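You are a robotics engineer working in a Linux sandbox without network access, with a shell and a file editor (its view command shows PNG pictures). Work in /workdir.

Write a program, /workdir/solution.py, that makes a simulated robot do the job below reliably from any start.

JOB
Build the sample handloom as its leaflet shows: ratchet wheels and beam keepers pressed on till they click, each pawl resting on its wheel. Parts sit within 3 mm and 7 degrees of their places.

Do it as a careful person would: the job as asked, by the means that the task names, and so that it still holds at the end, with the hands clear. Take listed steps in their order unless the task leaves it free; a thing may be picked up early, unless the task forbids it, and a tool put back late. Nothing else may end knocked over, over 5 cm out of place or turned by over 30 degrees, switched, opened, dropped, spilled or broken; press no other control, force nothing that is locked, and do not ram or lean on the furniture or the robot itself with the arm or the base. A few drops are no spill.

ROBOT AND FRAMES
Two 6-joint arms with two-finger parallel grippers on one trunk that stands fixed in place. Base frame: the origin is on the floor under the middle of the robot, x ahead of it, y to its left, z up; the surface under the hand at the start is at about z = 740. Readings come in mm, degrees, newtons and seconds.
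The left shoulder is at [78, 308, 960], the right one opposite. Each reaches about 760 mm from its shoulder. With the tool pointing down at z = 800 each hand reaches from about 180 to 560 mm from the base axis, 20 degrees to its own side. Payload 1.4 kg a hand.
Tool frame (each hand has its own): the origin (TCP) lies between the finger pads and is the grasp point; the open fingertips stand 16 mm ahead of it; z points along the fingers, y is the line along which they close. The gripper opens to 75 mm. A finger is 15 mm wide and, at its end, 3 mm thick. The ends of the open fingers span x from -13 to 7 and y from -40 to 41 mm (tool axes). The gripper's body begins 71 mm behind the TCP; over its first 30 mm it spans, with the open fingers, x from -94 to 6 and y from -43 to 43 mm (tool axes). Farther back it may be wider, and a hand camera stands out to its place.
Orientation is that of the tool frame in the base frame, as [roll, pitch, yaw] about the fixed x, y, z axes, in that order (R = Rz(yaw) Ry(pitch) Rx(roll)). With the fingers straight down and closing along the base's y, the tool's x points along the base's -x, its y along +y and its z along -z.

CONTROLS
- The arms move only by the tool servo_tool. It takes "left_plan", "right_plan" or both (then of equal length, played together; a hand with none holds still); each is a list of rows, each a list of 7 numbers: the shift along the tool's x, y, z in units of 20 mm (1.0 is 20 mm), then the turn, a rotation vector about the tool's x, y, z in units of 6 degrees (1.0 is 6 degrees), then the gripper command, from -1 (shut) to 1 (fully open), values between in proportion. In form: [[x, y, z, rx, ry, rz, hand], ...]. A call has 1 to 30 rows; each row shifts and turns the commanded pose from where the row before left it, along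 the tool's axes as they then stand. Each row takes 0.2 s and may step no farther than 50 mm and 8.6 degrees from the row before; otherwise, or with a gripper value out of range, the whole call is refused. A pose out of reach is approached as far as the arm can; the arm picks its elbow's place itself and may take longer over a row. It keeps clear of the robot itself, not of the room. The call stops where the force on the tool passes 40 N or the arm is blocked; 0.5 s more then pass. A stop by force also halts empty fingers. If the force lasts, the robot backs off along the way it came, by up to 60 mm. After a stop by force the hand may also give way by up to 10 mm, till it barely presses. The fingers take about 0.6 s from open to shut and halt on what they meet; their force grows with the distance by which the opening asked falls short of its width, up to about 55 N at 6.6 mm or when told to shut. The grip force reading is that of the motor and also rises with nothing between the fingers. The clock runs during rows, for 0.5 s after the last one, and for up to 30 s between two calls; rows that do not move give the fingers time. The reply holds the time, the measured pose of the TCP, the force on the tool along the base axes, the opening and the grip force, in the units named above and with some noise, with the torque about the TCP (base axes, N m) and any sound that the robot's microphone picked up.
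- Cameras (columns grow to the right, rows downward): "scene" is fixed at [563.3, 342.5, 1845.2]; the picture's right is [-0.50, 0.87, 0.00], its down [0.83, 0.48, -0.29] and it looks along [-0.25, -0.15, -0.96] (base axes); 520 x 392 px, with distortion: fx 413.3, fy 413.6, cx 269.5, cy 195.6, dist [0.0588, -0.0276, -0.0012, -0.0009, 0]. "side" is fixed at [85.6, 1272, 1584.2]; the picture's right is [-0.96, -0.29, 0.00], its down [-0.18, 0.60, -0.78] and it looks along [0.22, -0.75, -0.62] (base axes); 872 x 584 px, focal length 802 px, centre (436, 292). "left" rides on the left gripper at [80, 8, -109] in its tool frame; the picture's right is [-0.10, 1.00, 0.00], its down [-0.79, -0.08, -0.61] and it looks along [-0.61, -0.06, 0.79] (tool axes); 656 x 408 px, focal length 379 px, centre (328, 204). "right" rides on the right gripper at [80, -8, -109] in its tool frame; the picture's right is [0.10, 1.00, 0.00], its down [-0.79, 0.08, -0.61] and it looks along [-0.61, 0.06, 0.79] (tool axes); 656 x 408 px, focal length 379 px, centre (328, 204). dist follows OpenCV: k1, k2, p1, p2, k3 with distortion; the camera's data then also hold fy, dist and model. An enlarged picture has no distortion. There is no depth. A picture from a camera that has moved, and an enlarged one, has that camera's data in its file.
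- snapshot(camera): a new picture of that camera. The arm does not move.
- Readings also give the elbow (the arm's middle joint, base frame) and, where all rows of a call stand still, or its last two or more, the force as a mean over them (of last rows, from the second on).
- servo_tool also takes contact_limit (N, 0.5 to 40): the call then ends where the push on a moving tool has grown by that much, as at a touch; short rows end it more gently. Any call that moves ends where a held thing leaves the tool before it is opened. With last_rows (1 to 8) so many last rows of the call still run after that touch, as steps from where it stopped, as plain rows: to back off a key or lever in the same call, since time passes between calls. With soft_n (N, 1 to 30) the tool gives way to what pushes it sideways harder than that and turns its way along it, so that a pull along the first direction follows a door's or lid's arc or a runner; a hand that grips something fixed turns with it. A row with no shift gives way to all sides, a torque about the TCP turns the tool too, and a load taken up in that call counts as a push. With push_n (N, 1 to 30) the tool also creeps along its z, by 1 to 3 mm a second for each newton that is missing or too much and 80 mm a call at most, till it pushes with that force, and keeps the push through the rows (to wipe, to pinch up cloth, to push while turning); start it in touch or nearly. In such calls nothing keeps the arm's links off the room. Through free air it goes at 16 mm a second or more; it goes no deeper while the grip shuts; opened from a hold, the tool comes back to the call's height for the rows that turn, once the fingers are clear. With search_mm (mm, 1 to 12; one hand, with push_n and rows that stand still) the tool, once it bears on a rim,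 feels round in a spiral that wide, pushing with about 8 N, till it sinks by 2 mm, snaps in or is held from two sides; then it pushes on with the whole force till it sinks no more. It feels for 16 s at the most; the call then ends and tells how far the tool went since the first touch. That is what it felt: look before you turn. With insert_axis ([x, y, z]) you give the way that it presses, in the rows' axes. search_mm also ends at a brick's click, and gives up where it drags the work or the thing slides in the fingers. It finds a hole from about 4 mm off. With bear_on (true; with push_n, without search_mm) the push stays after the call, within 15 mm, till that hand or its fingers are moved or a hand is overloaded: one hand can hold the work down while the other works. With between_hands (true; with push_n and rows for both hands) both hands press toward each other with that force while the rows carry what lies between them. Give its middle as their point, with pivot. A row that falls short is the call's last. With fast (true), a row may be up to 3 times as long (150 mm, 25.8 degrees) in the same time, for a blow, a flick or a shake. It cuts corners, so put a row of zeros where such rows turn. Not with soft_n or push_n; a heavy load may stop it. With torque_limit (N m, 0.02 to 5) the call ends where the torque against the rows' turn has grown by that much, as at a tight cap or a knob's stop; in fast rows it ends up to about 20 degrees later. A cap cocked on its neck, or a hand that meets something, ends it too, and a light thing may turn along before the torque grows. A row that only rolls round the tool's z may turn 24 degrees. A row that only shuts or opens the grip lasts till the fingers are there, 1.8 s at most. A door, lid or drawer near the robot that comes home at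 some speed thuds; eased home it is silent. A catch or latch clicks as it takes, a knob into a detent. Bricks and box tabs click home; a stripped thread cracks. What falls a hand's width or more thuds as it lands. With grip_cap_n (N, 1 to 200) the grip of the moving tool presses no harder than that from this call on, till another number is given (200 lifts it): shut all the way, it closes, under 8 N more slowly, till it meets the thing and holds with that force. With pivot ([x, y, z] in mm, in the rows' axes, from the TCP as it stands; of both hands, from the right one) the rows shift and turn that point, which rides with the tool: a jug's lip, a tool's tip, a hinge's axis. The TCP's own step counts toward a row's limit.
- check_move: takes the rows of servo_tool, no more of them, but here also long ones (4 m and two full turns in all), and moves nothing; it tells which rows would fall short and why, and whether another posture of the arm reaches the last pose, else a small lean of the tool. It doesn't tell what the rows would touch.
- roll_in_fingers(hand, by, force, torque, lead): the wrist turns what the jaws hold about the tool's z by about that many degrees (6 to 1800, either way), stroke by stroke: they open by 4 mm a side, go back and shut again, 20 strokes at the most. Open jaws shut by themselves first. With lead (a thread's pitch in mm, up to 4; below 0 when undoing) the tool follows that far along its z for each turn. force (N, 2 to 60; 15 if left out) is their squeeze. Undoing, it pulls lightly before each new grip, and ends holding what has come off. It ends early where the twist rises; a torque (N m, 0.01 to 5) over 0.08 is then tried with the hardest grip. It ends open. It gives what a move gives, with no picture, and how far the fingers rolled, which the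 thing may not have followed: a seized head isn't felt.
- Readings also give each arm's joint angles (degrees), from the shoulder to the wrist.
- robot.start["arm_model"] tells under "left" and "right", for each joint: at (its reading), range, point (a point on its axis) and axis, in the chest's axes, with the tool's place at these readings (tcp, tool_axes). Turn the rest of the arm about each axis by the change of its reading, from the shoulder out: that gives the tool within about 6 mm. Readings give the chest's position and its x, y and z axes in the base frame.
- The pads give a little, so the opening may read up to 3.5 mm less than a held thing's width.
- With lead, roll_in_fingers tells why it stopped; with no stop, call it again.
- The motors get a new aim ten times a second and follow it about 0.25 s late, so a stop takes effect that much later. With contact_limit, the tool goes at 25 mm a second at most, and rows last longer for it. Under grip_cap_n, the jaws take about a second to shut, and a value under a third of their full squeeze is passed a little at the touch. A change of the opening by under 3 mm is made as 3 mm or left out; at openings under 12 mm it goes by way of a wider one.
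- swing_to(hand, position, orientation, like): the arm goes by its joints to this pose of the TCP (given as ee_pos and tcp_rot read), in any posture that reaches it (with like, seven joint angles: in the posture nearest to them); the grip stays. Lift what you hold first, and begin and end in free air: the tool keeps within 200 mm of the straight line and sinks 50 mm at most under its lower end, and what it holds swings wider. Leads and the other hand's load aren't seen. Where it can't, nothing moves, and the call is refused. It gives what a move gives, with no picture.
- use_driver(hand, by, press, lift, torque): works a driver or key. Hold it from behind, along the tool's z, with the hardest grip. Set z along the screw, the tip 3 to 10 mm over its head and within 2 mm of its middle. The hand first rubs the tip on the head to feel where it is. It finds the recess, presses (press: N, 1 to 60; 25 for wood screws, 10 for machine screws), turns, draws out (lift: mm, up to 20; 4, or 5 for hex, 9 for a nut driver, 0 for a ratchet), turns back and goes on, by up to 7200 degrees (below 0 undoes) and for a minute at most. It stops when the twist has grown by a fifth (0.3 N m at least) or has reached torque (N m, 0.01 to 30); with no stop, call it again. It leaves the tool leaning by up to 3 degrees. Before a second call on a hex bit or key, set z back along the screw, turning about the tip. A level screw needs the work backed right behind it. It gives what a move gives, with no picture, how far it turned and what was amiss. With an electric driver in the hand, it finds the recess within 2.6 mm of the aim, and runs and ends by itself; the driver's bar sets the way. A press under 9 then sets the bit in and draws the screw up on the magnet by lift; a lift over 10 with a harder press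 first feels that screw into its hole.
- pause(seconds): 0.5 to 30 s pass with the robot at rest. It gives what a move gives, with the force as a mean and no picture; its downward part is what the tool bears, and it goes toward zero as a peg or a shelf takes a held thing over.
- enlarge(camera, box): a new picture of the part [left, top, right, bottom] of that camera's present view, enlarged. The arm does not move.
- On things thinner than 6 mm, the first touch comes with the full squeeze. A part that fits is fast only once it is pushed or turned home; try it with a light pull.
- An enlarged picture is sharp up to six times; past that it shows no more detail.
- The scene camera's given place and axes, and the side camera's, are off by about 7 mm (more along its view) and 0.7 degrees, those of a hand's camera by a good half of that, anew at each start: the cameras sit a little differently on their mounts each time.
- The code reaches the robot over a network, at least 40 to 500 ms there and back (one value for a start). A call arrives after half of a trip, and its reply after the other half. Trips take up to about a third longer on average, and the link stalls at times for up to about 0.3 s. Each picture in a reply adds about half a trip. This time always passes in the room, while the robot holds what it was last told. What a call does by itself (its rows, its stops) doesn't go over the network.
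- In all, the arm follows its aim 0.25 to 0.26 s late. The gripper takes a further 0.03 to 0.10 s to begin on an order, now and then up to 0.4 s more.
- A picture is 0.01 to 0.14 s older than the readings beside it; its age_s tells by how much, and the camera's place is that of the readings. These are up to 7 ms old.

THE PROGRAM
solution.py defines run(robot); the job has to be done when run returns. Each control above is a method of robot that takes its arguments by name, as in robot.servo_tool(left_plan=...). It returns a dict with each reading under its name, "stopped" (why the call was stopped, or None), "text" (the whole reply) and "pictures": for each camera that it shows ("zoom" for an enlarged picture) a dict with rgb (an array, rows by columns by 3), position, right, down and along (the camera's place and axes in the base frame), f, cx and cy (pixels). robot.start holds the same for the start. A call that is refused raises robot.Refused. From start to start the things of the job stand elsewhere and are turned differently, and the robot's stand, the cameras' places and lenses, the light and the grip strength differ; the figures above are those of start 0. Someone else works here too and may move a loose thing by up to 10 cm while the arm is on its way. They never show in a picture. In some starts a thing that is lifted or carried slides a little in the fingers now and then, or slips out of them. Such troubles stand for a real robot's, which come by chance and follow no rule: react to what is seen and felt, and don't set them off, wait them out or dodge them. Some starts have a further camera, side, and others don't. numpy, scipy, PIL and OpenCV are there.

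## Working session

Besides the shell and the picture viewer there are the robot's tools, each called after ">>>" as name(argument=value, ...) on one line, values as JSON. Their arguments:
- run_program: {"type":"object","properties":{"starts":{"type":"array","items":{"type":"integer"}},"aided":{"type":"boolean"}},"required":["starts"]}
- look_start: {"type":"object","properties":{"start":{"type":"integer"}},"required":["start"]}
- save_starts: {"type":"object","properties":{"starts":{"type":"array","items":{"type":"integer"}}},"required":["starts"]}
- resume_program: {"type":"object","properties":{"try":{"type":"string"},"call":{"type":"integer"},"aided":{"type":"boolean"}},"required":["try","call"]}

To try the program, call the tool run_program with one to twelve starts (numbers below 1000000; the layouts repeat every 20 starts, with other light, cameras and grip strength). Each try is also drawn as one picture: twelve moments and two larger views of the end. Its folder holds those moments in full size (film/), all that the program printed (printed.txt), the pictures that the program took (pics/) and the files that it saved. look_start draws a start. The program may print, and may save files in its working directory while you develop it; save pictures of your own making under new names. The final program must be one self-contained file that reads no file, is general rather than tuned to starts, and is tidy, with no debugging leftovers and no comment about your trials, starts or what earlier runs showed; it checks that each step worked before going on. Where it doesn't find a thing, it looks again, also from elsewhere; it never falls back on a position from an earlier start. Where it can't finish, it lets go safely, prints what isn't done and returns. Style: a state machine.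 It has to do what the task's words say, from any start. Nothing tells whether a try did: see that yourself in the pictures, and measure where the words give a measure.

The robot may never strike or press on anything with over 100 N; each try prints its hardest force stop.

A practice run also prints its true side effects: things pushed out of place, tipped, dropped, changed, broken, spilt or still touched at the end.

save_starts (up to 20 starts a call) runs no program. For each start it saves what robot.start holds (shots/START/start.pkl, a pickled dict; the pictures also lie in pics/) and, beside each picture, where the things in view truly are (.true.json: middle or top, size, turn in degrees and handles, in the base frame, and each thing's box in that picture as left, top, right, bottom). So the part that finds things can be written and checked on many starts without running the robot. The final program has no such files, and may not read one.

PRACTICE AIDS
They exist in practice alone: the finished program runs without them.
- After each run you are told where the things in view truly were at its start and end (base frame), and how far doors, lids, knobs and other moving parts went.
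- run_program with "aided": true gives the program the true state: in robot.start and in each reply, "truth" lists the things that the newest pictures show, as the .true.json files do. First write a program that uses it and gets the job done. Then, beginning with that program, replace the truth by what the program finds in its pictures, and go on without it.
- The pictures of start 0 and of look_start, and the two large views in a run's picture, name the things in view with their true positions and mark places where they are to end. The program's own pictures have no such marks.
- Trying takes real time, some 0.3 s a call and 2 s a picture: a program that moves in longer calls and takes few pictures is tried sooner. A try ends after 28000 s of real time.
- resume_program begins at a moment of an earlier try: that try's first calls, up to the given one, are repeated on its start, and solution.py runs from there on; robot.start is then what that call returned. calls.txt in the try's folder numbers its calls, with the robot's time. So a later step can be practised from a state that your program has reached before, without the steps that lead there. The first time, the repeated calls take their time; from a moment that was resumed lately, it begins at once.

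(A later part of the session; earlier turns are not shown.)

```bash
cd /workdir && cat src/0_head.py src/a_geom.py src/b_models.py
```

```text
import contextlib
import functools
import itertools
import math

import cv2
import numpy as np
from scipy.optimize import least_squares
from scipy.spatial import ConvexHull
from scipy.spatial.transform import Rotation

# ---------------------------------------------------------------- geometry

X, Y, Z = np.eye(3)


def unit(v):
    v = np.asarray(v, float)
    return v / np.linalg.norm(v, axis=-1, keepdims=True)


def rot(vector):
    """Rotation matrix of a rotation vector in radians."""
    return cv2.Rodrigues(np.asarray(vector, float))[0]


def turn(axis, degrees):
    return rot(np.asarray(axis, float) * math.radians(degrees))


def turns(axis, degrees):
    """Rotation matrices about one axis, for many angles."""
    K, a = np.cross(np.eye(3), axis), np.radians(degrees)[..., None, None]
    return np.eye(3) + np.sin(a) * K + (1 - np.cos(a)) * (K @ K)


def rotvec(R):
    return Rotation.from_matrix(R[..., :3, :3]).as_rotvec()


def angle(R):
    return math.degrees(math.acos(min(1.0, max(-1.0, (R[0, 0] + R[1, 1] + R[2, 2] - 1) / 2))))


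def pose(p=(0, 0, 0), R=None):
    T = np.eye(4)
    T[:3, 3] = p
    if R is not None:
        T[:3, :3] = R
    return T


def flat(x, y, z, yaw=0.0):
    return pose((x, y, z), turn(Z, yaw))


def spun(axis, degrees):
    return pose(R=turn(axis, degrees))


def inv(T):
    return pose(-T[:3, :3].T @ T[:3, 3], T[:3, :3].T)


def apply(T, points):
    """Points as carried by a pose, or by each of a stack of poses."""
    moved = np.asarray(points, float) @ np.swapaxes(T[..., :3, :3], -1, -2)
    return moved + (T[:3, 3] if T.ndim == 2 else T[:, None, :3, 3])


def shifted(T, by):
    moved = T.copy()
    moved[..., :3, 3] += by
    return moved


def twist(step, pivot):
    """The motion that turns by step[3:] about pivot and shifts by step[:3]."""
    R = rot(step[3:])
    return pose(pivot - R @ pivot + step[:3], R)


def untwist(T, pivot):
    return np.r_[apply(T, pivot) - pivot, rotvec(T)]


def between(A, B, share):
    return pose(A[:3, 3] + share * (B[:3, 3] - A[:3, 3]),
                rot(share * rotvec(B[:3, :3] @ A[:3, :3].T)) @ A[:3, :3])


def apart(A, B):
    """Distance in mm and angle in degrees between two poses."""
    return float(np.linalg.norm(A[:3, 3] - B[:3, 3])), angle(A[:3, :3].T @ B[:3, :3])


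def line(A, B, step, degrees=3.0):
    """Poses on the straight way from A to B, without A."""
    distance, turned = apart(A, B)
    count = max(1, math.ceil(distance / step), math.ceil(turned / degrees))
    return np.array([between(A, B, (k + 1) / count) for k in range(count)])


def heading(T):
    return math.degrees(math.atan2(T[1, 0], T[0, 0]))


class Solid:
    """A convex piece: its planes (inside where n.p <= d), corners and edges, and whether these show.

    Of a soft one only the outline shows."""

    def __init__(self, corners, colour, seen=True, soft=False):
        hull = ConvexHull(corners)
        _, first = np.unique(hull.equations.round(4) + 0.0, axis=0, return_index=True)
        self.normals, self.offsets = hull.equations[first, :3], -hull.equations[first, 3]
        self.corners, self.colour, self.round = hull.points[hull.vertices], colour, None
        self.seen, self.soft = seen and not soft, soft
        on = np.abs(self.corners @ self.normals.T - self.offsets) < 1e-2
        ends = [(i, j) for i in range(len(on)) for j in range(i) if (on[i] & on[j]).sum() > 1]
        self.lines, self.faces = [self.corners[[i, j]] for i, j in ends], np.array([on[i] & on[j] for i, j in ends])

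    def contour(self, eye):
        """The edges between the faces that an eye sees and those that it doesn't."""
        facing = self.normals @ eye > self.offsets
        return itertools.compress(self.lines, (self.faces & facing).sum(1) == 1)


def box(xs, ys, zs, colour, seen=True):
    return Solid([(x, y, z) for x in xs for y in ys for z in zs], colour, seen)


def ring(centre, axis, radius, count):
    """Points on a circle, and their tangents."""
    u, v = np.roll(axis, 1), np.roll(axis, 2)
    a = np.arange(count)[:, None] * 2 * math.pi / count
    return centre + radius * (np.cos(a) * u + np.sin(a) * v), np.cos(a) * v - np.sin(a) * u


def rod(centre, axis, span, radius, colour):
    ends = [np.asarray(centre, float) + axis * s for s in span]
    solid = Solid(np.vstack([ring(e, axis, radius, 12)[0] for e in ends]), colour, seen=False)
    solid.round = (ends, axis, radius)
    return solid


def along(a, b, spacing):
    """Points on a line, and their tangents."""
    count = max(1, int(round(np.linalg.norm(b - a) / spacing)))
    return a + (b - a) * (np.arange(count)[:, None] + 0.5) / count, np.tile(unit(b - a), (count, 1))


class Shape:
    """A union of convex solids, with points along the edges that a camera can see.

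    holes and lines add edges, fringe is the doubtful zone round it in a picture, and berth the room
    that anything else must leave it."""

    def __init__(self, solids, holes=(), lines=(), spacing=2.0, fringe=-0.3, berth=0.0):
        self.solids, self.spacing, self.fringe, self.berth = solids, spacing, fringe, berth
        self.normals = np.vstack([s.normals for s in solids])
        self.offsets = np.concatenate([s.offsets for s in solids])
        self.starts = np.cumsum([0] + [len(s.offsets) for s in solids[:-1]])
        self.corners = np.vstack([s.corners for s in solids])
        self.low, self.high = self.corners.min(0), self.corners.max(0)
        self.middle, self.reach = (self.low + self.high) / 2, np.linalg.norm(self.high - self.low) / 2
        rims = [(e, s.round[1], s.round[2]) for s in solids if s.round for e in s.round[0]]
        marks = [along(a, b, spacing) for s in solids if s.seen for a, b in s.lines]
        marks += [ring(c, axis, r, max(16, int(6.3 * r / spacing))) for c, axis, r in rims]
        points, tangents = (np.vstack([m[k] for m in marks] + [np.zeros((0, 3))]) for k in (0, 1))
        keep = self.creased(points, tangents)
        marks = [(points[keep], tangents[keep])] + [ring(np.array(c, float), axis, r, 24) for c, axis, r in holes]
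        marks += [along(np.array(a), np.array(b), spacing) for a, b in lines]
        self.points, self.tangents = (np.vstack([m[k] for m in marks]) for k in (0, 1))

    def probes(self):
        """Points on its corners and edges, to feel for collisions with."""
        spread = []
        for solid in self.solids:
            spacing = max(np.linalg.norm(np.ptp(solid.corners, axis=0)) / 9, 4.5)
            spread += [solid.corners] + [along(a, b, spacing)[0] for a, b in solid.lines
                                         if np.linalg.norm(b - a) > 1.4 * spacing]
        points = np.vstack(spread)
        points = points[np.unique(points // 1.5, axis=0, return_index=True)[1]]
        return points[self.depth(points) > -0.2]

    def depth(self, points):
        """About how far each point lies outside the shape; below zero inside."""
        return np.maximum.reduceat(points @ self.normals.T - self.offsets, self.starts, axis=1).min(1)

    def creased(self, points, tangents):
        """Tells the true edges from seams between solids that lie flush."""
        u = unit(np.cross(tangents, [0.31, 0.53, 0.79]))
        v = np.cross(tangents, u)
        inside = sum(self.depth(points + 0.3 * (math.cos(a) * u + math.sin(a) * v)) < 0
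                     for a in np.arange(16) * math.pi / 8 + 0.01)
        return (np.abs(inside - 8) > 1) & (inside < 15)

    def outline(self, eye):
        """Edge points and tangents as seen from eye, with the outlines of soft and of round solids."""
        marks = [(self.points, self.tangents)]
        marks += [along(a, b, self.spacing) for s in self.solids if s.soft for a, b in s.contour(eye)]
        for (a, b), axis, radius in (s.round for s in self.solids if s.round):
            out = eye - a - axis * ((eye - a) @ axis)
            far = np.linalg.norm(out)
            if far > 1.5 * radius:
                for side in (-1, 1):
                    off = radius / far * (out * radius / far
                                          + side * np.cross(axis, out) * math.sqrt(1 - (radius / far) ** 2))
                    marks.append(along(a + off, b + off, self.spacing))
        return np.vstack([m[0] for m in marks]), np.vstack([m[1] for m in marks])

    def hit(self, eye, rays, grow=0.0):
        """Where along each ray the shape is first met (inf if never), and on which solid."""
        slope = (rays @ self.normals.T).astype(np.float32)
        slope[np.abs(slope) < 1e-7] = 1e-7
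        at = (self.offsets + grow - self.normals @ eye).astype(np.float32) / slope
        enter = np.maximum.reduceat(np.where(slope < 0, at, -np.inf), self.starts, axis=1)
        leave = np.minimum.reduceat(np.where(slope > 0, at, np.inf), self.starts, axis=1)
        enter = np.where((enter < leave) & (leave > 0), enter, np.inf)
        return enter.min(1), enter.argmin(1)


# ---------------------------------------------------------------- the kit

TABLE = 740.0
ANY, WOOD, TAN, SIDE, BROWN, GREY, RED, YELLOW, WHITE, BLUE, CRIMSON, METAL = range(12)


def tint(green, blue, slant, long, narrow):
    """A colour as an ellipse in the plane of log(G/R) and log(B/R)."""
    way = unit([slant, 1.0])
    return [green, blue, way[0] / long, way[1] / long, way[1] / narrow, -way[0] / narrow]


PALETTE = np.array([
    [0] * 6, tint(-0.38, -0.88, 0.42, 0.42, 0.10), tint(-0.29, -0.70, 0.42, 0.38, 0.10),
    tint(-0.54, -1.25, 0.28, 0.70, 0.15), tint(-0.29, -0.52, 0.45, 0.55, 0.14),
    tint(-0.04, -0.08, 0.45, 0.30, 0.12), tint(-0.92, -1.35, 0.55, 0.50, 0.18),
    tint(-0.28, -2.10, 0.03, 0.90, 0.20), tint(-0.09, -0.22, 0.50, 0.28, 0.10),
    tint(0.35, 0.85, 0.55, 0.45, 0.14), tint(-1.30, -1.45, 0.70, 0.55, 0.22), [0] * 6])
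SHADES = {WHITE: 1, GREY: -1, BROWN: -1}

ORIGIN = (0, 0, 0)


def mirrored(make):
    return [make(s) for s in (-1, 1)]


def base_shape():
    """The origin is the middle of the top; x runs along the grooves."""
    deep = (-14, 0)
    solids = [box((-150, 150), (-95, 95), (-22, -19.5), ANY, seen=False), box((-160, 160), (-105, 105), (-19.5, -14), WOOD),
              box((-160, 160), (-53.5, 53.5), deep, WOOD)]
    for s in (-1, 1):
        solids += [box((-160, 160), (s * 91.5, s * 105), deep, WOOD), box((-160, 160), (s * 74.5, s * 78.5), deep, WOOD)]
        solids += mirrored(lambda t: box((t * 145.5, t * 160), (s * 78.5, s * 91.5), deep, WOOD))
        solids += mirrored(lambda t: box((t * 12.5, t * 160), (s * 53.5, s * 74.5), deep, WOOD))
    return Shape(solids)


def comb(xs, half, lows, highs, colour):
    return [box(xs[i:i + 2], (-half, half), zs, colour) for i, zs in enumerate(zip(lows, highs))]


def side_shape(pinned):
    xs = [-145, -133.6, -122.4, -91.6, -78.4, -60, -46.5, -23.5, 60, 78.4, 91.6, 122.4, 133.6, 145]
    tops = [80, 62, 80, 48.6, 80, 105, 97, 105, 80, 48.6, 80, 62, 80]
    pins = mirrored(lambda s: rod((s * 42, 0, 83.7), Y, (-25.5, -6), 3.8, METAL)) if pinned else []
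    return Shape(comb(xs, 6, [0] * 13, tops, SIDE) + pins)


def beam_shape(yarn):
    """x runs from the steel stub to the knob."""
    core = [((-110, -94.8), 4, METAL), ((-94.8, 92.6), 6, WOOD), ((-77.5, 77.5), 15, WOOD), ((92.6, 107.6), 16.9, WOOD)]
    return Shape([rod(ORIGIN, X, *piece) for piece in core + yarn])


def wheel_shape():
    """Its flanks mirror whatever is near, so only the toothed rims of its faces are looked for."""
    rim = [turn(Z, 22.5 * k + a) @ (r, 0, 0) for k in range(16) for a, r in ((-8, 20), (-2.5, 22), (2.5, 22), (8, 20))]
    body = Solid([turn(Z, 22.5 * k) @ (21, 0, z) for k in range(16) for z in (-6.9, 6.9)], METAL, seen=False)
    face = Solid([turn(Z, 45 * k) @ (16, 0, z) for k in range(8) for z in (-7, 7)], GREY, seen=False)
    lines = [(a + z * Z, b + z * Z) for a, b in zip(rim, rim[1:] + rim[:1]) for z in (-7, 7)]
    return Shape([body, face], mirrored(lambda s: ((0, 0, 7 * s), Z, 4.6)), lines, spacing=1.5)


def pawl_shape():
    """The origin is the middle of the hole; x runs to the tip."""
    shank = Solid([(x, s * y, z) for x, y in ((4, 7.5), (52, 4.8), (54.7, 0)) for s in (-1, 1) for z in (-5, 5)], RED)
    return Shape([rod(ORIGIN, Z, (-5, 5), 9, RED), shank], holes=mirrored(lambda s: ((0, 0, 5 * s), Z, 4.3)), spacing=1.5)


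def keeper_shape():
    """With its rounded edges it looks a quarter of a mm smaller all round than it is."""
    return Shape([box((-14.75, 14.75), (-7.25, 7.25), (0.25, 11.75), BROWN),
                  box((-5.75, 5.75), (-5.75, 5.75), (-16.75, 0.25), BROWN)], spacing=1.0)


def tray_solids(ys):
    rim = (5.5, 15.5)
    return ([box((-160, 160), ys, (0, 5.5), TAN), box((-160, 160), (ys[0], ys[0] + 5), rim, TAN),
             box((-160, 160), (ys[1] - 5, ys[1]), rim, TAN)]
            + mirrored(lambda s: box((s * 155, s * 160), (ys[0] + 5, ys[1] - 5), rim, TAN)))


def frame_tray_shape():
    solids = tray_solids((-250, 30))
    for s in (-1, 1):
        solids += [box((s * 37, s * 53), ys, (5.5, 23), TAN)
                   for ys in ((-201, -191.5), (-180.5, -149.5), (-138.5, -107.5), (-96.5, -50.5), (-37.5, -6.5), (6.5, 15))]
        solids += [box((s * 105.5, s * 139), (-229, -191), (5.5, 27), TAN)]
    return Shape(solids, spacing=3)


def fittings_tray_shape():
    solids = tray_solids((-128, 152)) + [box((-125, 125), (-111.3, -85), (5.5, 26.7), TAN)]
    for ys, top in (((30, 40.8), 35.3), ((40.8, 55.2), 25.3), ((55.2, 104.8), 35.3), ((104.8, 119.2), 25.3), ((119.2, 130), 35.3)):
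        solids += mirrored(lambda s: box((s * 81, s * 89), ys, (5.5, top), TAN))
    return Shape(solids, spacing=3)


SHAPES = {
    'table': Shape([box((-200, 1200), (-900, 1200), (-30, 0), ANY, seen=False)]),
    'leaflet': Shape([Solid([(x, y, z) for x, z in ((0, 0), (150, 258), (190, 0)) for y in (-210, 210)], WHITE)],
                     spacing=6, berth=12),
    'base': base_shape(),
    'frame tray': frame_tray_shape(),
    'fittings tray': fittings_tray_shape(),
    'plain side': side_shape(False),
    'pinned side': side_shape(True),
    'rail': Shape(comb([-103, -92, -78, 78, 92, 103], 5, [0, 18, 0, 18, 0], [44] * 5, WOOD)),
    'post': Shape([box((-12, 12), (-10, 10), (0, 40), WOOD), box((-12, 12), (-10, 2), (40, 110), WOOD)]
                  + mirrored(lambda s: box((s * 5.6, s * 12), (2, 10), (40, 110), WOOD))),
    'heddle': Shape([box((-61.5, 61.5), (-5, 5), zs, BROWN) for zs in ((0, 12.5), (77.3, 90))]
                    + mirrored(lambda s: box((s * 52, s * 61.5), (-5, 5), (12.5, 77.3), BROWN))
                    + [box((-55, 55), (-1, 1), (5, 85), METAL, seen=False)]),
    'cloth beam': beam_shape([((-60, 60), 17, WHITE)]),
    'warp beam': beam_shape([((24 * k - 60, 24 * k - 36), 20, (BLUE, CRIMSON)[k % 2]) for k in range(5)]),
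    'shuttle': Shape([box((-100, 100), (-10.8, 10.8), (-5, 5), WOOD),
                      Solid([(s * x, t * y, u * z) for x, y, z in ((53.5, 10.8, 6.5), (50.5, 13.5, 6.5), (50.5, 10.8, 9.5))
                             for s in (-1, 1) for t in (-1, 1) for u in (-1, 1)], YELLOW, soft=True)]),
    'wheel': wheel_shape(),
    'pawl': pawl_shape(),
    'keeper': keeper_shape(),
}

# The heights at which parts can rest on the things that hold them.
FLOORS = {'base': 0.0, 'frame tray': 5.5, 'fittings tray': 5.5}

# The gap between the keepers' rack and the rim of their tray, which is a hair narrower than a keeper's stem.
GAP = Shape([box((-130, 130), (-121, -113), (4, 18), ANY)])

# Where the parts are packed, in the frame of their tray.
PACKING = {
    'frame tray': [('plain side', flat(0, 0, 9)), ('pinned side', flat(0, -44, 9)), ('rail', flat(0, -102, 9)),
                   ('rail', flat(0, -144, 9)), ('heddle', flat(0, -186, 9)),
                   ('post', flat(-122, -210, 9, 90)), ('post', flat(122, -210, 9, 90))],
    'fittings tray': [('cloth beam', flat(0, 112, 32)), ('warp beam', flat(0, 48, 32)), ('shuttle', flat(0, 0, 15.5))]
    + [('wheel', flat(x, -50, 13)) for x in (-115, -45)] + [('pawl', flat(x, -50, 11)) for x in (8, 86)]
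    + [('keeper', flat(x, -98, 27)) for x in (-105, -35, 35, 105)],
}
```

```bash
cd /workdir && cat src/c_vision.py src/e_plan.py
```

```text
# ---------------------------------------------------------------- seeing

class Thing:
    """A shape with a pose in the base frame; holder is the tray or base that it rests on."""

    def __init__(self, name, shape, T, holder=None):
        self.name, self.shape, self.T, self.holder = name, shape, T, holder


class View:
    """A picture with the pose T of its camera (x right, y down, z ahead), and with that camera's tinge taken off.

    screens holds what hides things in this view alone."""

    def __init__(self, picture, T, tinge=(0, 0)):
        self.picture, self.T, self.f, self.screens = picture, T, picture['f'], []
        self.centre = np.array([picture['cx'], picture['cy']]) - 0.5
        self.rgb = cv2.GaussianBlur((picture['rgb'] / np.exp([0, *tinge])).astype(np.float32), (0, 0), 0.7)
        self.size = np.array(self.rgb.shape[1::-1])

    @property
    def eye(self):
        return self.T[:3, 3]

    def project(self, points):
        local = (np.asarray(points, float) - self.eye) @ self.T[:3, :3]
        return self.centre + self.f * local[..., :2] / np.maximum(local[..., 2:], 1.0), local[..., 2]

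    def rays(self, pixels):
        flat_part = (np.asarray(pixels, float) - self.centre) / self.f
        return np.concatenate([flat_part, np.ones_like(flat_part[..., :1])], -1) @ self.T[:3, :3].T

    def on_level(self, pixels, z):
        rays = self.rays(pixels)
        return self.eye + rays * (z - self.eye[2]) / rays[..., 2:]

    def shows(self, pixels, border=3):
        return ((pixels > border) & (pixels < self.size - 1 - border)).all(-1)

    def sample(self, pixels):
        return cv2.remap(self.rgb, pixels.astype(np.float32), None, cv2.INTER_LINEAR,
                         borderMode=cv2.BORDER_REPLICATE)


def cast(eye, rays, things, grow=lambda thing: 0.0):
    """For each ray: where it first meets one of the things, and the colour there."""
    nearest, colours = np.full(len(rays), np.inf), np.zeros(len(rays), int)
    ways = unit(rays)
    for thing in things:
        R = thing.T[:3, :3]
        local_eye = (eye - thing.T[:3, 3]) @ R
        to_middle = R @ (thing.shape.middle - local_eye)
        near = np.flatnonzero(to_middle @ to_middle - (ways @ to_middle) ** 2 < (thing.shape.reach + 3) ** 2)
        if len(near):
            at, solid = thing.shape.hit(local_eye, rays[near] @ R, grow(thing))
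            closer = (at < nearest[near]) & (at > 0)
            nearest[near[closer]] = at[closer]
            colours[near[closer]] = np.array([s.colour for s in thing.shape.solids])[solid[closer]]
    return nearest, colours


def chroma(rgb):
    """Hue and saturation as two numbers that shadows hardly change."""
    logs = np.log(rgb + 6.0)
    return logs[..., 1:] - logs[..., :1]


def likeness(rgb, colour):
    """From 0 to 1: how well rgb fits a colour of the palette."""
    model = PALETTE[colour]
    off = chroma(rgb) - model[..., :2]
    first = (off * model[..., 2:4]).sum(-1)
    second = (off * model[..., 4:6]).sum(-1)
    return np.exp(-0.5 * (first ** 2 + second ** 2))


def vote(rgb, colour):
    """The likeness of each pixel of a picture to a colour; a pale or a dark one must stand out as such, too."""
    light = np.log((rgb.mean(2) + 5) / (np.median(rgb.mean(2)) + 5))
    return likeness(rgb, colour) * (np.clip(4 * SHADES[colour] * light - 0.6, 0, 1) if colour in SHADES else 1)


class Freedom:
    """An uncertain motion of some things and views; each column of basis is one sigma of it."""

    def __init__(self, members, pivot, shift, tilt, axes=np.eye(3)):
        self.members, self.pivot = list(members), np.array(pivot, float)
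        sigmas = np.r_[np.broadcast_to(shift, 3), np.radians(np.broadcast_to(tilt, 3))]
        self.basis, self.moved = (np.kron(np.eye(2), axes) * sigmas)[:, sigmas > 0], np.zeros(6)

    def since(self, T):
        """Counts the motion from a pose of the first member."""
        self.moved = untwist(self.members[0].T @ inv(T), self.pivot)
        return self

    @property
    def amounts(self):
        return np.linalg.pinv(self.basis) @ self.moved

    def move(self, amounts):
        motion, self.moved = twist(self.basis @ amounts, self.pivot), self.moved + self.basis @ amounts
        for member in self.members:
            member.T = motion @ member.T

    def speeds(self, points):
        """How each point moves with each column: points by 3 by columns."""
        arms = (points - self.pivot)[:, None, :]
        return (self.basis[:3].T + np.cross(self.basis[3:].T, arms)).transpose(0, 2, 1)


class Marks:
    """Points on the edges of one thing that a view shows, and the edges found across them."""

    PEAKS = 6

    def __init__(self, view, thing, scene, most):
        self.view, self.thing, self.scene = view, thing, scene + view.screens
        points, tangents = thing.shape.outline(apply(inv(thing.T), view.eye))
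        points, tangents = apply(thing.T, points), tangents @ thing.T[:3, :3].T
        pixels, depth = view.project(points)
        ahead = view.project(points + 0.1 * tangents)[0] - pixels
        pace = np.linalg.norm(ahead, axis=1) * 10 * thing.shape.spacing
        keep = np.flatnonzero((depth > 40) & view.shows(pixels) & (pace > 0.25 * thing.shape.spacing * view.f / depth))
        keep = keep[(keep * 0.618034) % 1 < pace[keep] / 4]
        keep = keep[(keep * 0.414214) % 1 < 3 * most / max(len(keep), 1)]
        first = cast(view.eye, points[keep] - view.eye, self.scene, lambda t: -0.1 if t is thing else t.shape.fringe)[0]
        keep = keep[first > 1 - 1.0 / depth[keep]]
        keep = keep[(keep * 0.732051) % 1 < most / max(len(keep), 1)]
        self.points, self.pixels, self.depth = points[keep], pixels[keep], depth[keep]
        self.tangent = unit(ahead[keep]) if len(keep) else ahead[keep]
        self.normal = self.tangent[:, ::-1] * [-1, 1]
        self.noise = np.hypot(0.6, 0.2 * view.f / self.depth)

    def pull(self):
        """Pixels across the edge for each mm that a point moves."""
        back = -(self.normal * (self.pixels - self.view.centre)).sum(1, keepdims=True)
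        return np.hstack([self.normal * self.view.f, back]) / self.depth[:, None] @ self.view.T[:3, :3].T

    @property
    def agreement(self):
        """The share of the points that found an edge. The few across a long thing count as much as those along it."""
        found = self.normal[self.trust > 0.55]
        return np.trace(np.linalg.solve(self.normal.T @ self.normal + 4 * np.eye(2), found.T @ found)) / 2

    def slopes(self, freedoms):
        pull, columns = self.pull(), []
        for freedom in freedoms:
            sign = (self.thing in freedom.members) - (self.view in freedom.members)
            columns.append(sign * np.einsum('ni,nik->nk', pull, freedom.speeds(self.points)))
        return np.hstack(columns)

    def search(self, reach):
        """Finds the likeliest edges up to so many pixels to either side of each point."""
        view, reach = self.view, reach.astype(int)[:, None] + 4
        steps = np.arange(-reach.max(), reach.max() + 1)
        line = self.pixels[:, None] + steps[:, None] * self.normal[:, None]
        rgb = sum(view.sample(line + k * self.tangent[:, None]) for k in (-3, -1, 1, 3)) / 4
        change = np.linalg.norm(rgb[:, 2:] - rgb[:, :-2], axis=2)
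        strength = (change / (rgb[:, 1:-1].mean(2) + 30))[:, 2:-2]
        left, middle, right = change[:, 1:-3], change[:, 2:-2], change[:, 3:-1]
        weight = strength ** 2 / (strength ** 2 + 0.07 ** 2) * (0.7 + 0.3 * np.minimum(strength / 0.4, 1))
        weight *= (middle > left) & (middle >= right) & view.shows(line[:, 3:-3]) & (np.abs(steps[3:-3]) < reach - 2)
        self.sides = [cast(view.eye, view.rays(self.pixels + k * self.normal), self.scene)[1] for k in (-2.5, 2.5)]
        for colours, beside in zip(self.sides, (rgb[:, :-6], rgb[:, 6:])):
            weight *= 0.12 + 0.88 * likeness(beside, colours[:, None])
        offset = steps[3:-3] + 0.5 * (left - right) / np.minimum(left - 2 * middle + right, -1e-3)
        best = np.argsort(-weight * (1.3 - np.abs(steps[3:-3]) / reach), axis=1)[:, :self.PEAKS]
        self.offsets, self.weights = (np.take_along_axis(a, best, 1) for a in (offset, weight))


class Fit:
    """Moves the freedoms till the things' edges lie on the edges in the views.

    scene holds everything that may hide an edge; support tells afterwards, for each thing, the share
    of its edge points that found an edge, and count how many of them were in view."""

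    ALIKE = 5.0

    def __init__(self, views, things, scene, freedoms, starts=48, most=260):
        self.freedoms = freedoms
        self.cuts = np.cumsum([0] + [f.basis.shape[1] for f in freedoms])
        self.amounts, self.spread = np.concatenate([f.amounts for f in freedoms]), np.eye(self.cuts[-1])
        self.support, self.count, self.score = dict.fromkeys(things, 0.0), dict.fromkeys(things, 0), 0.0
        for scale, tries in ((1.0, starts), (0.25, starts // 4), (0.0, 0)):
            self.marks = [m for m in (Marks(v, t, scene, most) for v in views for t in things) if len(m.points)]
            if self.marks:
                self.settle(scale, tries + 1)

    def settle(self, scale, tries):
        slopes = [m.slopes(self.freedoms) for m in self.marks]
        for marks, J in zip(self.marks, slopes):
            doubt = np.linalg.norm(J, axis=1)
            marks.search(np.clip(3 * scale * np.maximum(doubt, np.percentile(doubt, 85)) + 4 * marks.noise.mean(), 5, 110))
        J = np.vstack(slopes)
        offsets, weights, noise = (np.concatenate([getattr(m, a) for m in self.marks]).astype(np.float32)
                                   for a in ('offsets', 'weights', 'noise'))
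        doubt = scale * np.linalg.norm(J, axis=1)

        def match(steps, width):
            miss = offsets - (steps @ J.T).astype(np.float32)[:, :, None]
            near = weights * np.exp(-0.5 * np.minimum((miss / width[:, None].astype(np.float32)) ** 2, 50))
            total = near.sum(2)
            merit = np.log1p(near.max(2) / 0.15).sum(1) / self.ALIKE - 0.5 * ((self.amounts + steps) ** 2).sum(1)
            return (near * miss).sum(2) / (total + 1e-9), total / (total + 0.15), merit

        steps = np.random.default_rng(0).normal(size=(8 * tries, J.shape[1])) * scale
        steps = steps[np.argsort(-match(steps, noise + 0.3 * doubt)[2])[:tries]]
        steps[0] = 0
        for stage, share in enumerate((0.35, 0.25, 0.18, 0.12, 0.08, 0.05, 0.03, 0.015, 0, 0, 0)):
            width = 1.3 * noise + share * doubt
            miss, trust, merit = match(steps, width)
            if stage in (4, 7):
                best = np.argsort(-merit)[:max(1, len(steps) // 2)]
                steps, miss, trust = steps[best], miss[best], trust[best]
            weighted = (trust / (self.ALIKE * (0.7 * width) ** 2))[:, None, :] * J.T
            firm = weighted @ J + np.eye(J.shape[1])
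            steps = steps + np.linalg.solve(firm, weighted @ miss[:, :, None] - (self.amounts + steps)[:, :, None])[..., 0]
        miss, trust, merit = match(steps, 1.3 * noise)
        best = merit.argmax()
        self.amounts, self.spread, self.score = self.amounts + steps[best], np.linalg.inv(firm[best]), merit[best]
        for freedom, amounts in zip(self.freedoms, np.split(steps[best], self.cuts[1:-1])):
            freedom.move(amounts)
        cuts = np.cumsum([len(m.points) for m in self.marks])[:-1]
        for marks, misses, trusts in zip(self.marks, np.split(miss[best], cuts), np.split(trust[best], cuts)):
            marks.miss, marks.trust = misses, trusts
        for thing in self.support:
            found = np.concatenate([m.trust > 0.55 for m in self.marks if m.thing is thing] + [[]])
            self.support[thing], self.count[thing] = found.sum() / max(len(found), 1), len(found)

    def hides(self, thing):
        """Whether too little of a thing is in view to tell anything by."""
        return self.count[thing] < 25

    def share(self, things):
        """The support of some things together."""
        return sum(self.support[t] * self.count[t] for t in things) / max(sum(self.count[t] for t in things), 1)

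    def shares(self, thing, least):
        """The support of a thing in each view that shows at least so many of its edge points."""
        return {m.view: (m.trust > 0.55).mean() for m in self.marks if m.thing is thing and len(m.trust) >= least}


def stencil(group, T, eye, level, cell, half):
    """The colours of a group of shapes at the pose T, as the eye sees them against a level, round T."""
    labels = np.zeros((2 * half + 1, 2 * half + 1), np.uint8)
    solids = [(apply(T @ local, s.corners), s.colour) for shape, local in group for s in shape.solids]
    for corners, colour in sorted(solids, key=lambda s: s[0][:, 2].max()):
        cells = ((eye + (corners - eye) * (level - eye[2]) / (corners[:, 2:] - eye[2]) - T[:3, 3])[:, :2] / cell + half)
        cv2.fillConvexPoly(labels, cv2.convexHull((cells * 8).astype(np.int32)), int(colour), shift=3)
    return labels


def hunt(view, group, screens, centre, span, cell, yaws, count):
    """Scores and poses of the likeliest places, by its colours, of a group of shapes that stands level.

    It is sought up to span from centre in x and y, wherever the screens don't hide the view."""
    corners = np.vstack([apply(local, shape.corners) for shape, local in group])
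    half = int(1.25 * np.linalg.norm(corners, axis=1).max() / cell) + 4
    level = centre[2] + corners[:, 2].mean()
    steps = [cell * np.arange(-n, n + 1) for n in (np.array(span) / cell).astype(int) + half]
    points = np.stack(np.broadcast_arrays(centre[0] + steps[0], centre[1] + steps[1][:, None], level), -1)
    pixels, depth = view.project(points)
    seen = view.shows(pixels) & (depth > 40)
    seen[seen] = cast(view.eye, points[seen] - view.eye, screens, lambda t: max(t.shape.fringe, 0))[0] > 1
    rgb = view.sample(pixels)
    colours = {s.colour for shape, _ in group for s in shape.solids} - {ANY, METAL}
    votes = {c: ((vote(rgb, c) - 0.4) * seen).astype(np.float32) for c in colours}
    found = []
    for yaw in yaws:
        labels = stencil(group, flat(*centre, yaw), view.eye, level, cell, half)
        rim = cv2.dilate(labels, np.ones((3, 3), np.uint8), iterations=3) * (labels == 0)
        score, total = 0.0, 0.0
        for colour in colours:
            for sign, cells in ((1, labels == colour), (-2, rim == colour)):
                if cells.any():
                    kernel = cells.astype(np.float32) * np.float32(sign / math.sqrt(cells.sum()))
                    score, total = score + cv2.matchTemplate(votes[colour], kernel, cv2.TM_CCORR), total + np.abs(kernel).sum()
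        peaks = np.argwhere(score >= cv2.dilate(score, np.ones((7, 7), np.uint8)))
        for i, j in peaks[np.argsort(-score[tuple(peaks.T)])[:count]]:
            found.append((2 * score[i, j] / total, flat(*points[i + half, j + half, :2], centre[2], yaw)))
    best = []
    for score, T in sorted(found, key=lambda f: -f[0]):
        if len(best) < count and all(apart(T, other)[0] > 6 * cell or apart(T, other)[1] > 40 for _, other in best):
            best.append((score, T))
    return best


class Clues:
    """What a view shows that the known things don't account for, as maps on a grid of cell pixels:
    one for the edges of each direction, and one for each colour."""

    WAYS, UNSEEN = 12, 0.25

    def __init__(self, view, known, shape, centre, span):
        """The shape will be sought up to span mm from centre."""
        self.view, self.shape, self.centre = view, shape, centre
        self.pixel, depth = view.project(centre)
        self.scale = view.f / depth
        self.cell = cell = max(2, round(self.scale * shape.reach / 45))
        x, y = (cv2.Sobel(view.rgb, cv2.CV_32F, k, 1 - k, scale=0.25) for k in (1, 0))
        cosine, sine = (x * x - y * y).sum(2), 2 * (x * y).sum(2)
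        sharp = np.clip((np.hypot(cosine, sine) ** 0.5 / (view.rgb.mean(2) + 30) - 0.06) / 0.1, 0, 1)
        ways = np.arctan2(sine, cosine)
        for marks in (Marks(view, thing, known, 9999) for thing in known):
            for ends in (marks.pixels[:, None] + marks.tangent[:, None] * [[-3], [3]]).round().astype(np.int32):
                cv2.line(sharp, *ends.tolist(), self.UNSEEN / 2, 5)
        near = np.ones((2 * cell + 1, 2 * cell + 1), np.uint8)
        maps = [cv2.dilate(sharp * np.clip(4 * np.cos(ways - 2 * math.pi * k / self.WAYS) - 2.6, 0, 1), near)[::cell, ::cell]
                for k in range(self.WAYS)]
        maps += [vote(view.rgb[::cell, ::cell], colour) for colour in range(len(PALETTE))]
        pixels = np.dstack(np.meshgrid(*[np.arange(0, n, cell) for n in view.size]))
        screens = [t for t in known + view.screens if t.name not in FLOORS and t.name != 'table']
        hidden = np.isfinite(cast(view.eye, view.rays(pixels.reshape(-1, 2)), screens, lambda t: t.shape.fringe)[0])
        maps = np.where(hidden.reshape(pixels.shape[:2]), self.UNSEEN, maps).astype(np.float32)
        self.span, extent = (int(size * self.scale / cell) + 1 for size in (span, 2 * shape.reach))
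        self.edge = self.span + extent + int(np.abs(self.pixel - np.clip(self.pixel, 0, view.size)).max() / cell) + 2
        self.maps = np.pad(maps, [(0, 0), (self.edge,) * 2, (self.edge,) * 2])

    def pattern(self, T):
        """The maps and the cells in which the shape shows at the pose T, each with its weight."""
        view, shape, eye = self.view, self.shape, apply(inv(T), self.view.eye)
        points, tangents = shape.outline(eye)
        rng = np.random.default_rng(0)
        some = rng.permutation(len(points))[:150]
        some = some[shape.hit(eye, points[some] - eye, -0.1)[0] > 0.997]
        rims = view.project(apply(T, points[some]))[0]
        dx, dy = (view.project(apply(T, points[some] + tangents[some]))[0] - rims).T
        ways = (np.arctan2(dx, -dy) * self.WAYS / math.pi).round().astype(int) % self.WAYS
        inner = rng.uniform(shape.low, shape.high, (60, 3))
        at, solids = shape.hit(eye, inner - eye, -1.0)
        colours = np.array([s.colour for s in shape.solids])[solids]
        keep = np.isfinite(at) & (colours != METAL)
        cells = np.vstack([rims, view.project(apply(T, inner[keep]))[0]]) / self.cell
        weights = np.r_[np.full(len(ways), 0.65 / max(len(ways), 1)), np.full(keep.sum(), 0.35 / max(keep.sum(), 1))]
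        return np.r_[ways, self.WAYS + colours[keep]], cells.round().astype(int), weights.astype(np.float32)

    def cells(self, points):
        """Where some points lie in a chart."""
        shifts = (self.view.project(points)[0] - self.pixel) / self.cell
        return tuple((shifts.round().astype(int).clip(-self.span, self.span) + self.span).T[::-1])

    def chart(self, R):
        """How well the shape shows, turned by R, with its middle in each cell round the centre."""
        ks, cells, weights = self.pattern(pose(self.centre - R @ self.shape.middle, R))
        size = 2 * self.span + 1
        return sum(weight * self.maps[k, i:i + size, j:j + size]
                   for k, (j, i), weight in zip(ks, cells + self.edge - self.span, weights))

    def ray(self, chart):
        """The ray through the best cell of a chart."""
        shift = np.array(np.unravel_index(chart.argmax(), chart.shape)[::-1]) - self.span
        return unit(self.view.rays(self.pixel + shift * self.cell))
# ---------------------------------------------------------------- planning

class Setback(Exception):
    """A step did not work out; the text says how."""


def sunk(shape, points):
    """For each set of points in a shape's frame: how far the nearest lies outside it, if that is near."""
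    outside = np.maximum(shape.low - points, points - shape.high).max(-1)
    least = np.maximum(outside.min(1), Obstacles.NEAR)
    i, j = np.nonzero(outside < Obstacles.NEAR)
    if len(i):
        np.minimum.at(least, i, shape.depth(points[i, j]))
    return least


def gaps(shape, other, poses):
    """The room between two shapes, for each pose of the first in the frame of the other."""
    return np.minimum(sunk(other, apply(poses, shape.probes)), sunk(shape, apply(np.linalg.inv(poses), other.probes)))


class Obstacles:
    """Things that stand still while something moves."""

    NEAR = 32.0

    def __init__(self, things):
        self.shapes = [t.shape for t in things]
        self.into = np.array([inv(t.T) for t in things])
        self.middles = np.array([apply(t.T, t.shape.middle) for t in things])
        self.lows, self.highs, self.reaches, self.berths = (
            np.array([getattr(s, a) for s in self.shapes]) for a in ('low', 'high', 'reach', 'berth'))

    def room(self, pieces, most=16.0):
        """For each row of the pieces' poses: the least room, less the berths, and at most most."""
        room = np.full(len(pieces[0][1]), most)
        for shape, poses in pieces:
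            corners = apply(poses, list(itertools.product(*zip(shape.low, shape.high))))
            local = apply(self.into, corners.reshape(-1, 3)).reshape(len(self.shapes), -1, 8, 3)
            theirs = apply(np.linalg.inv(poses), self.middles)
            far = np.maximum(np.maximum(self.lows[:, None] - local.max(2), local.min(2) - self.highs[:, None]).max(-1),
                             (np.maximum(shape.low - theirs, theirs - shape.high).max(-1) - self.reaches).T)
            berths = self.berths + shape.berth
            for k in np.argsort(far.min(1)):
                rows = np.flatnonzero(far[k] - berths[k] < np.where(room > -3, room, -np.inf))
                if len(rows):
                    room[rows] = np.minimum(room[rows], gaps(shape, self.shapes[k], self.into[k] @ poses[rows]) - berths[k])
        return room


class Mover:
    """An arm with its opening and its load, among obstacles. The robot itself guards its trunk by the readings."""

    GUARDED = Obstacles([Thing('trunk', TRUNK, pose())])

    def __init__(self, arm, things, opening, load=None, grip=None):
        self.arm, self.opening, self.load, self.grip = arm, opening, load, grip
        self.obstacles = Obstacles([t for t in things if t is not load])

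    @classmethod
    def guard(cls, arm, qs, opening, most=16.0):
        return cls.GUARDED.room(hand_pieces(arm.nominal @ frames(np.asarray(qs))[3], opening), most + 1) - 1

    def room(self, qs, most=16.0):
        pieces = self.arm.pieces(qs, self.opening)
        loaded = [(self.load.shape, pieces[2][1] @ self.grip)] if self.load else []
        room = np.minimum(self.obstacles.room(pieces[:-2] + loaded, most), self.guard(self.arm, qs, self.opening, most))
        return np.minimum(room, self.obstacles.room([(s, T @ pose(90 * Z)) for s, T in pieces[-2:-1]], most))

    def steps(self, a, b, step, degrees):
        """Rows from a to b by the joints, without a."""
        fine = np.linspace(a, b, 9)
        tools = frames(fine)[3]
        way = np.linalg.norm(np.diff(tools[:, :3, 3], axis=0), axis=1).max()
        turned = max(angle(A.T @ B) for A, B in zip(tools[:-1, :3, :3], tools[1:, :3, :3]))
        return np.linspace(a, b, 1 + max(1, math.ceil(8 * max(way / step, turned / degrees))))[1:]

    def route(self, start, goal, margin):
        """Corners of a way between two sets of joint angles that leaves a margin in mm, if one is found."""
        ends = self.room([start, goal])

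        def free(a, b):
            qs = self.steps(a, b, 1.5 * margin + 2, 5)
            away = np.minimum(*(np.abs(qs - end).max(1) + 2 * room for end, room in zip((start, goal), ends)))
            needed = np.minimum(away / 2 - 1.5, margin)
            return all((self.room(qs[part], margin + 0.5) > needed[part]).all()
                       for part in (slice(len(qs) // 2, None, 5), slice(None)))

        if free(start, goal):
            return [start, goal]
        rng, trees = np.random.default_rng(1), ([[start]], [[goal]])
        for turn_number in range(250):
            grown, other = trees[turn_number % 2], trees[1 - turn_number % 2]
            branch = grown[rng.integers(len(grown)) if turn_number > 12 else 0]
            q = branch[-1] + rng.uniform(0, 0.5) * (other[0][0] - branch[-1]) + rng.normal(size=6) * min(2 + turn_number / 3, 20)
            q = q + rng.uniform(0, 1) * np.array([0, -26, -6, 14, 0, 0])
            if turn_number < 4:
                q = self.arm.joints(shifted(self.arm.links(branch[-1])[3, 0], (120, 60)[turn_number // 2] * Z))
            q = np.clip(np.where(np.isfinite(q), q, branch[-1]), LOWEST, HIGHEST)
            if self.room([q])[0] > 0.7 * margin and free(branch[-1], q):
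                grown.append(branch + [q])
                nearest = min(other, key=lambda b: np.abs(b[-1] - q).sum())
                if free(q, nearest[-1]):
                    corners = grown[-1] + nearest[::-1]
                    return self.straightened(corners if corners[0] is start else corners[::-1], free)
        return None

    @staticmethod
    def straightened(corners, free):
        kept, at = corners[:1], 0
        while at < len(corners) - 1:
            at = next(k for k in range(len(corners) - 1, at, -1) if k == at + 1 or free(corners[at], corners[k]))
            kept.append(corners[at])
        return kept

    def rows(self, start, goal):
        corners = self.route(start, goal, 11.0) or self.route(start, goal, 5.0)
        if not corners:
            raise Setback('there is no free way for the arm')
        pace = (30, 6) if self.load else (42, 7.5)
        return np.vstack([self.steps(a, b, *pace) for a, b in zip(corners, corners[1:])])
```

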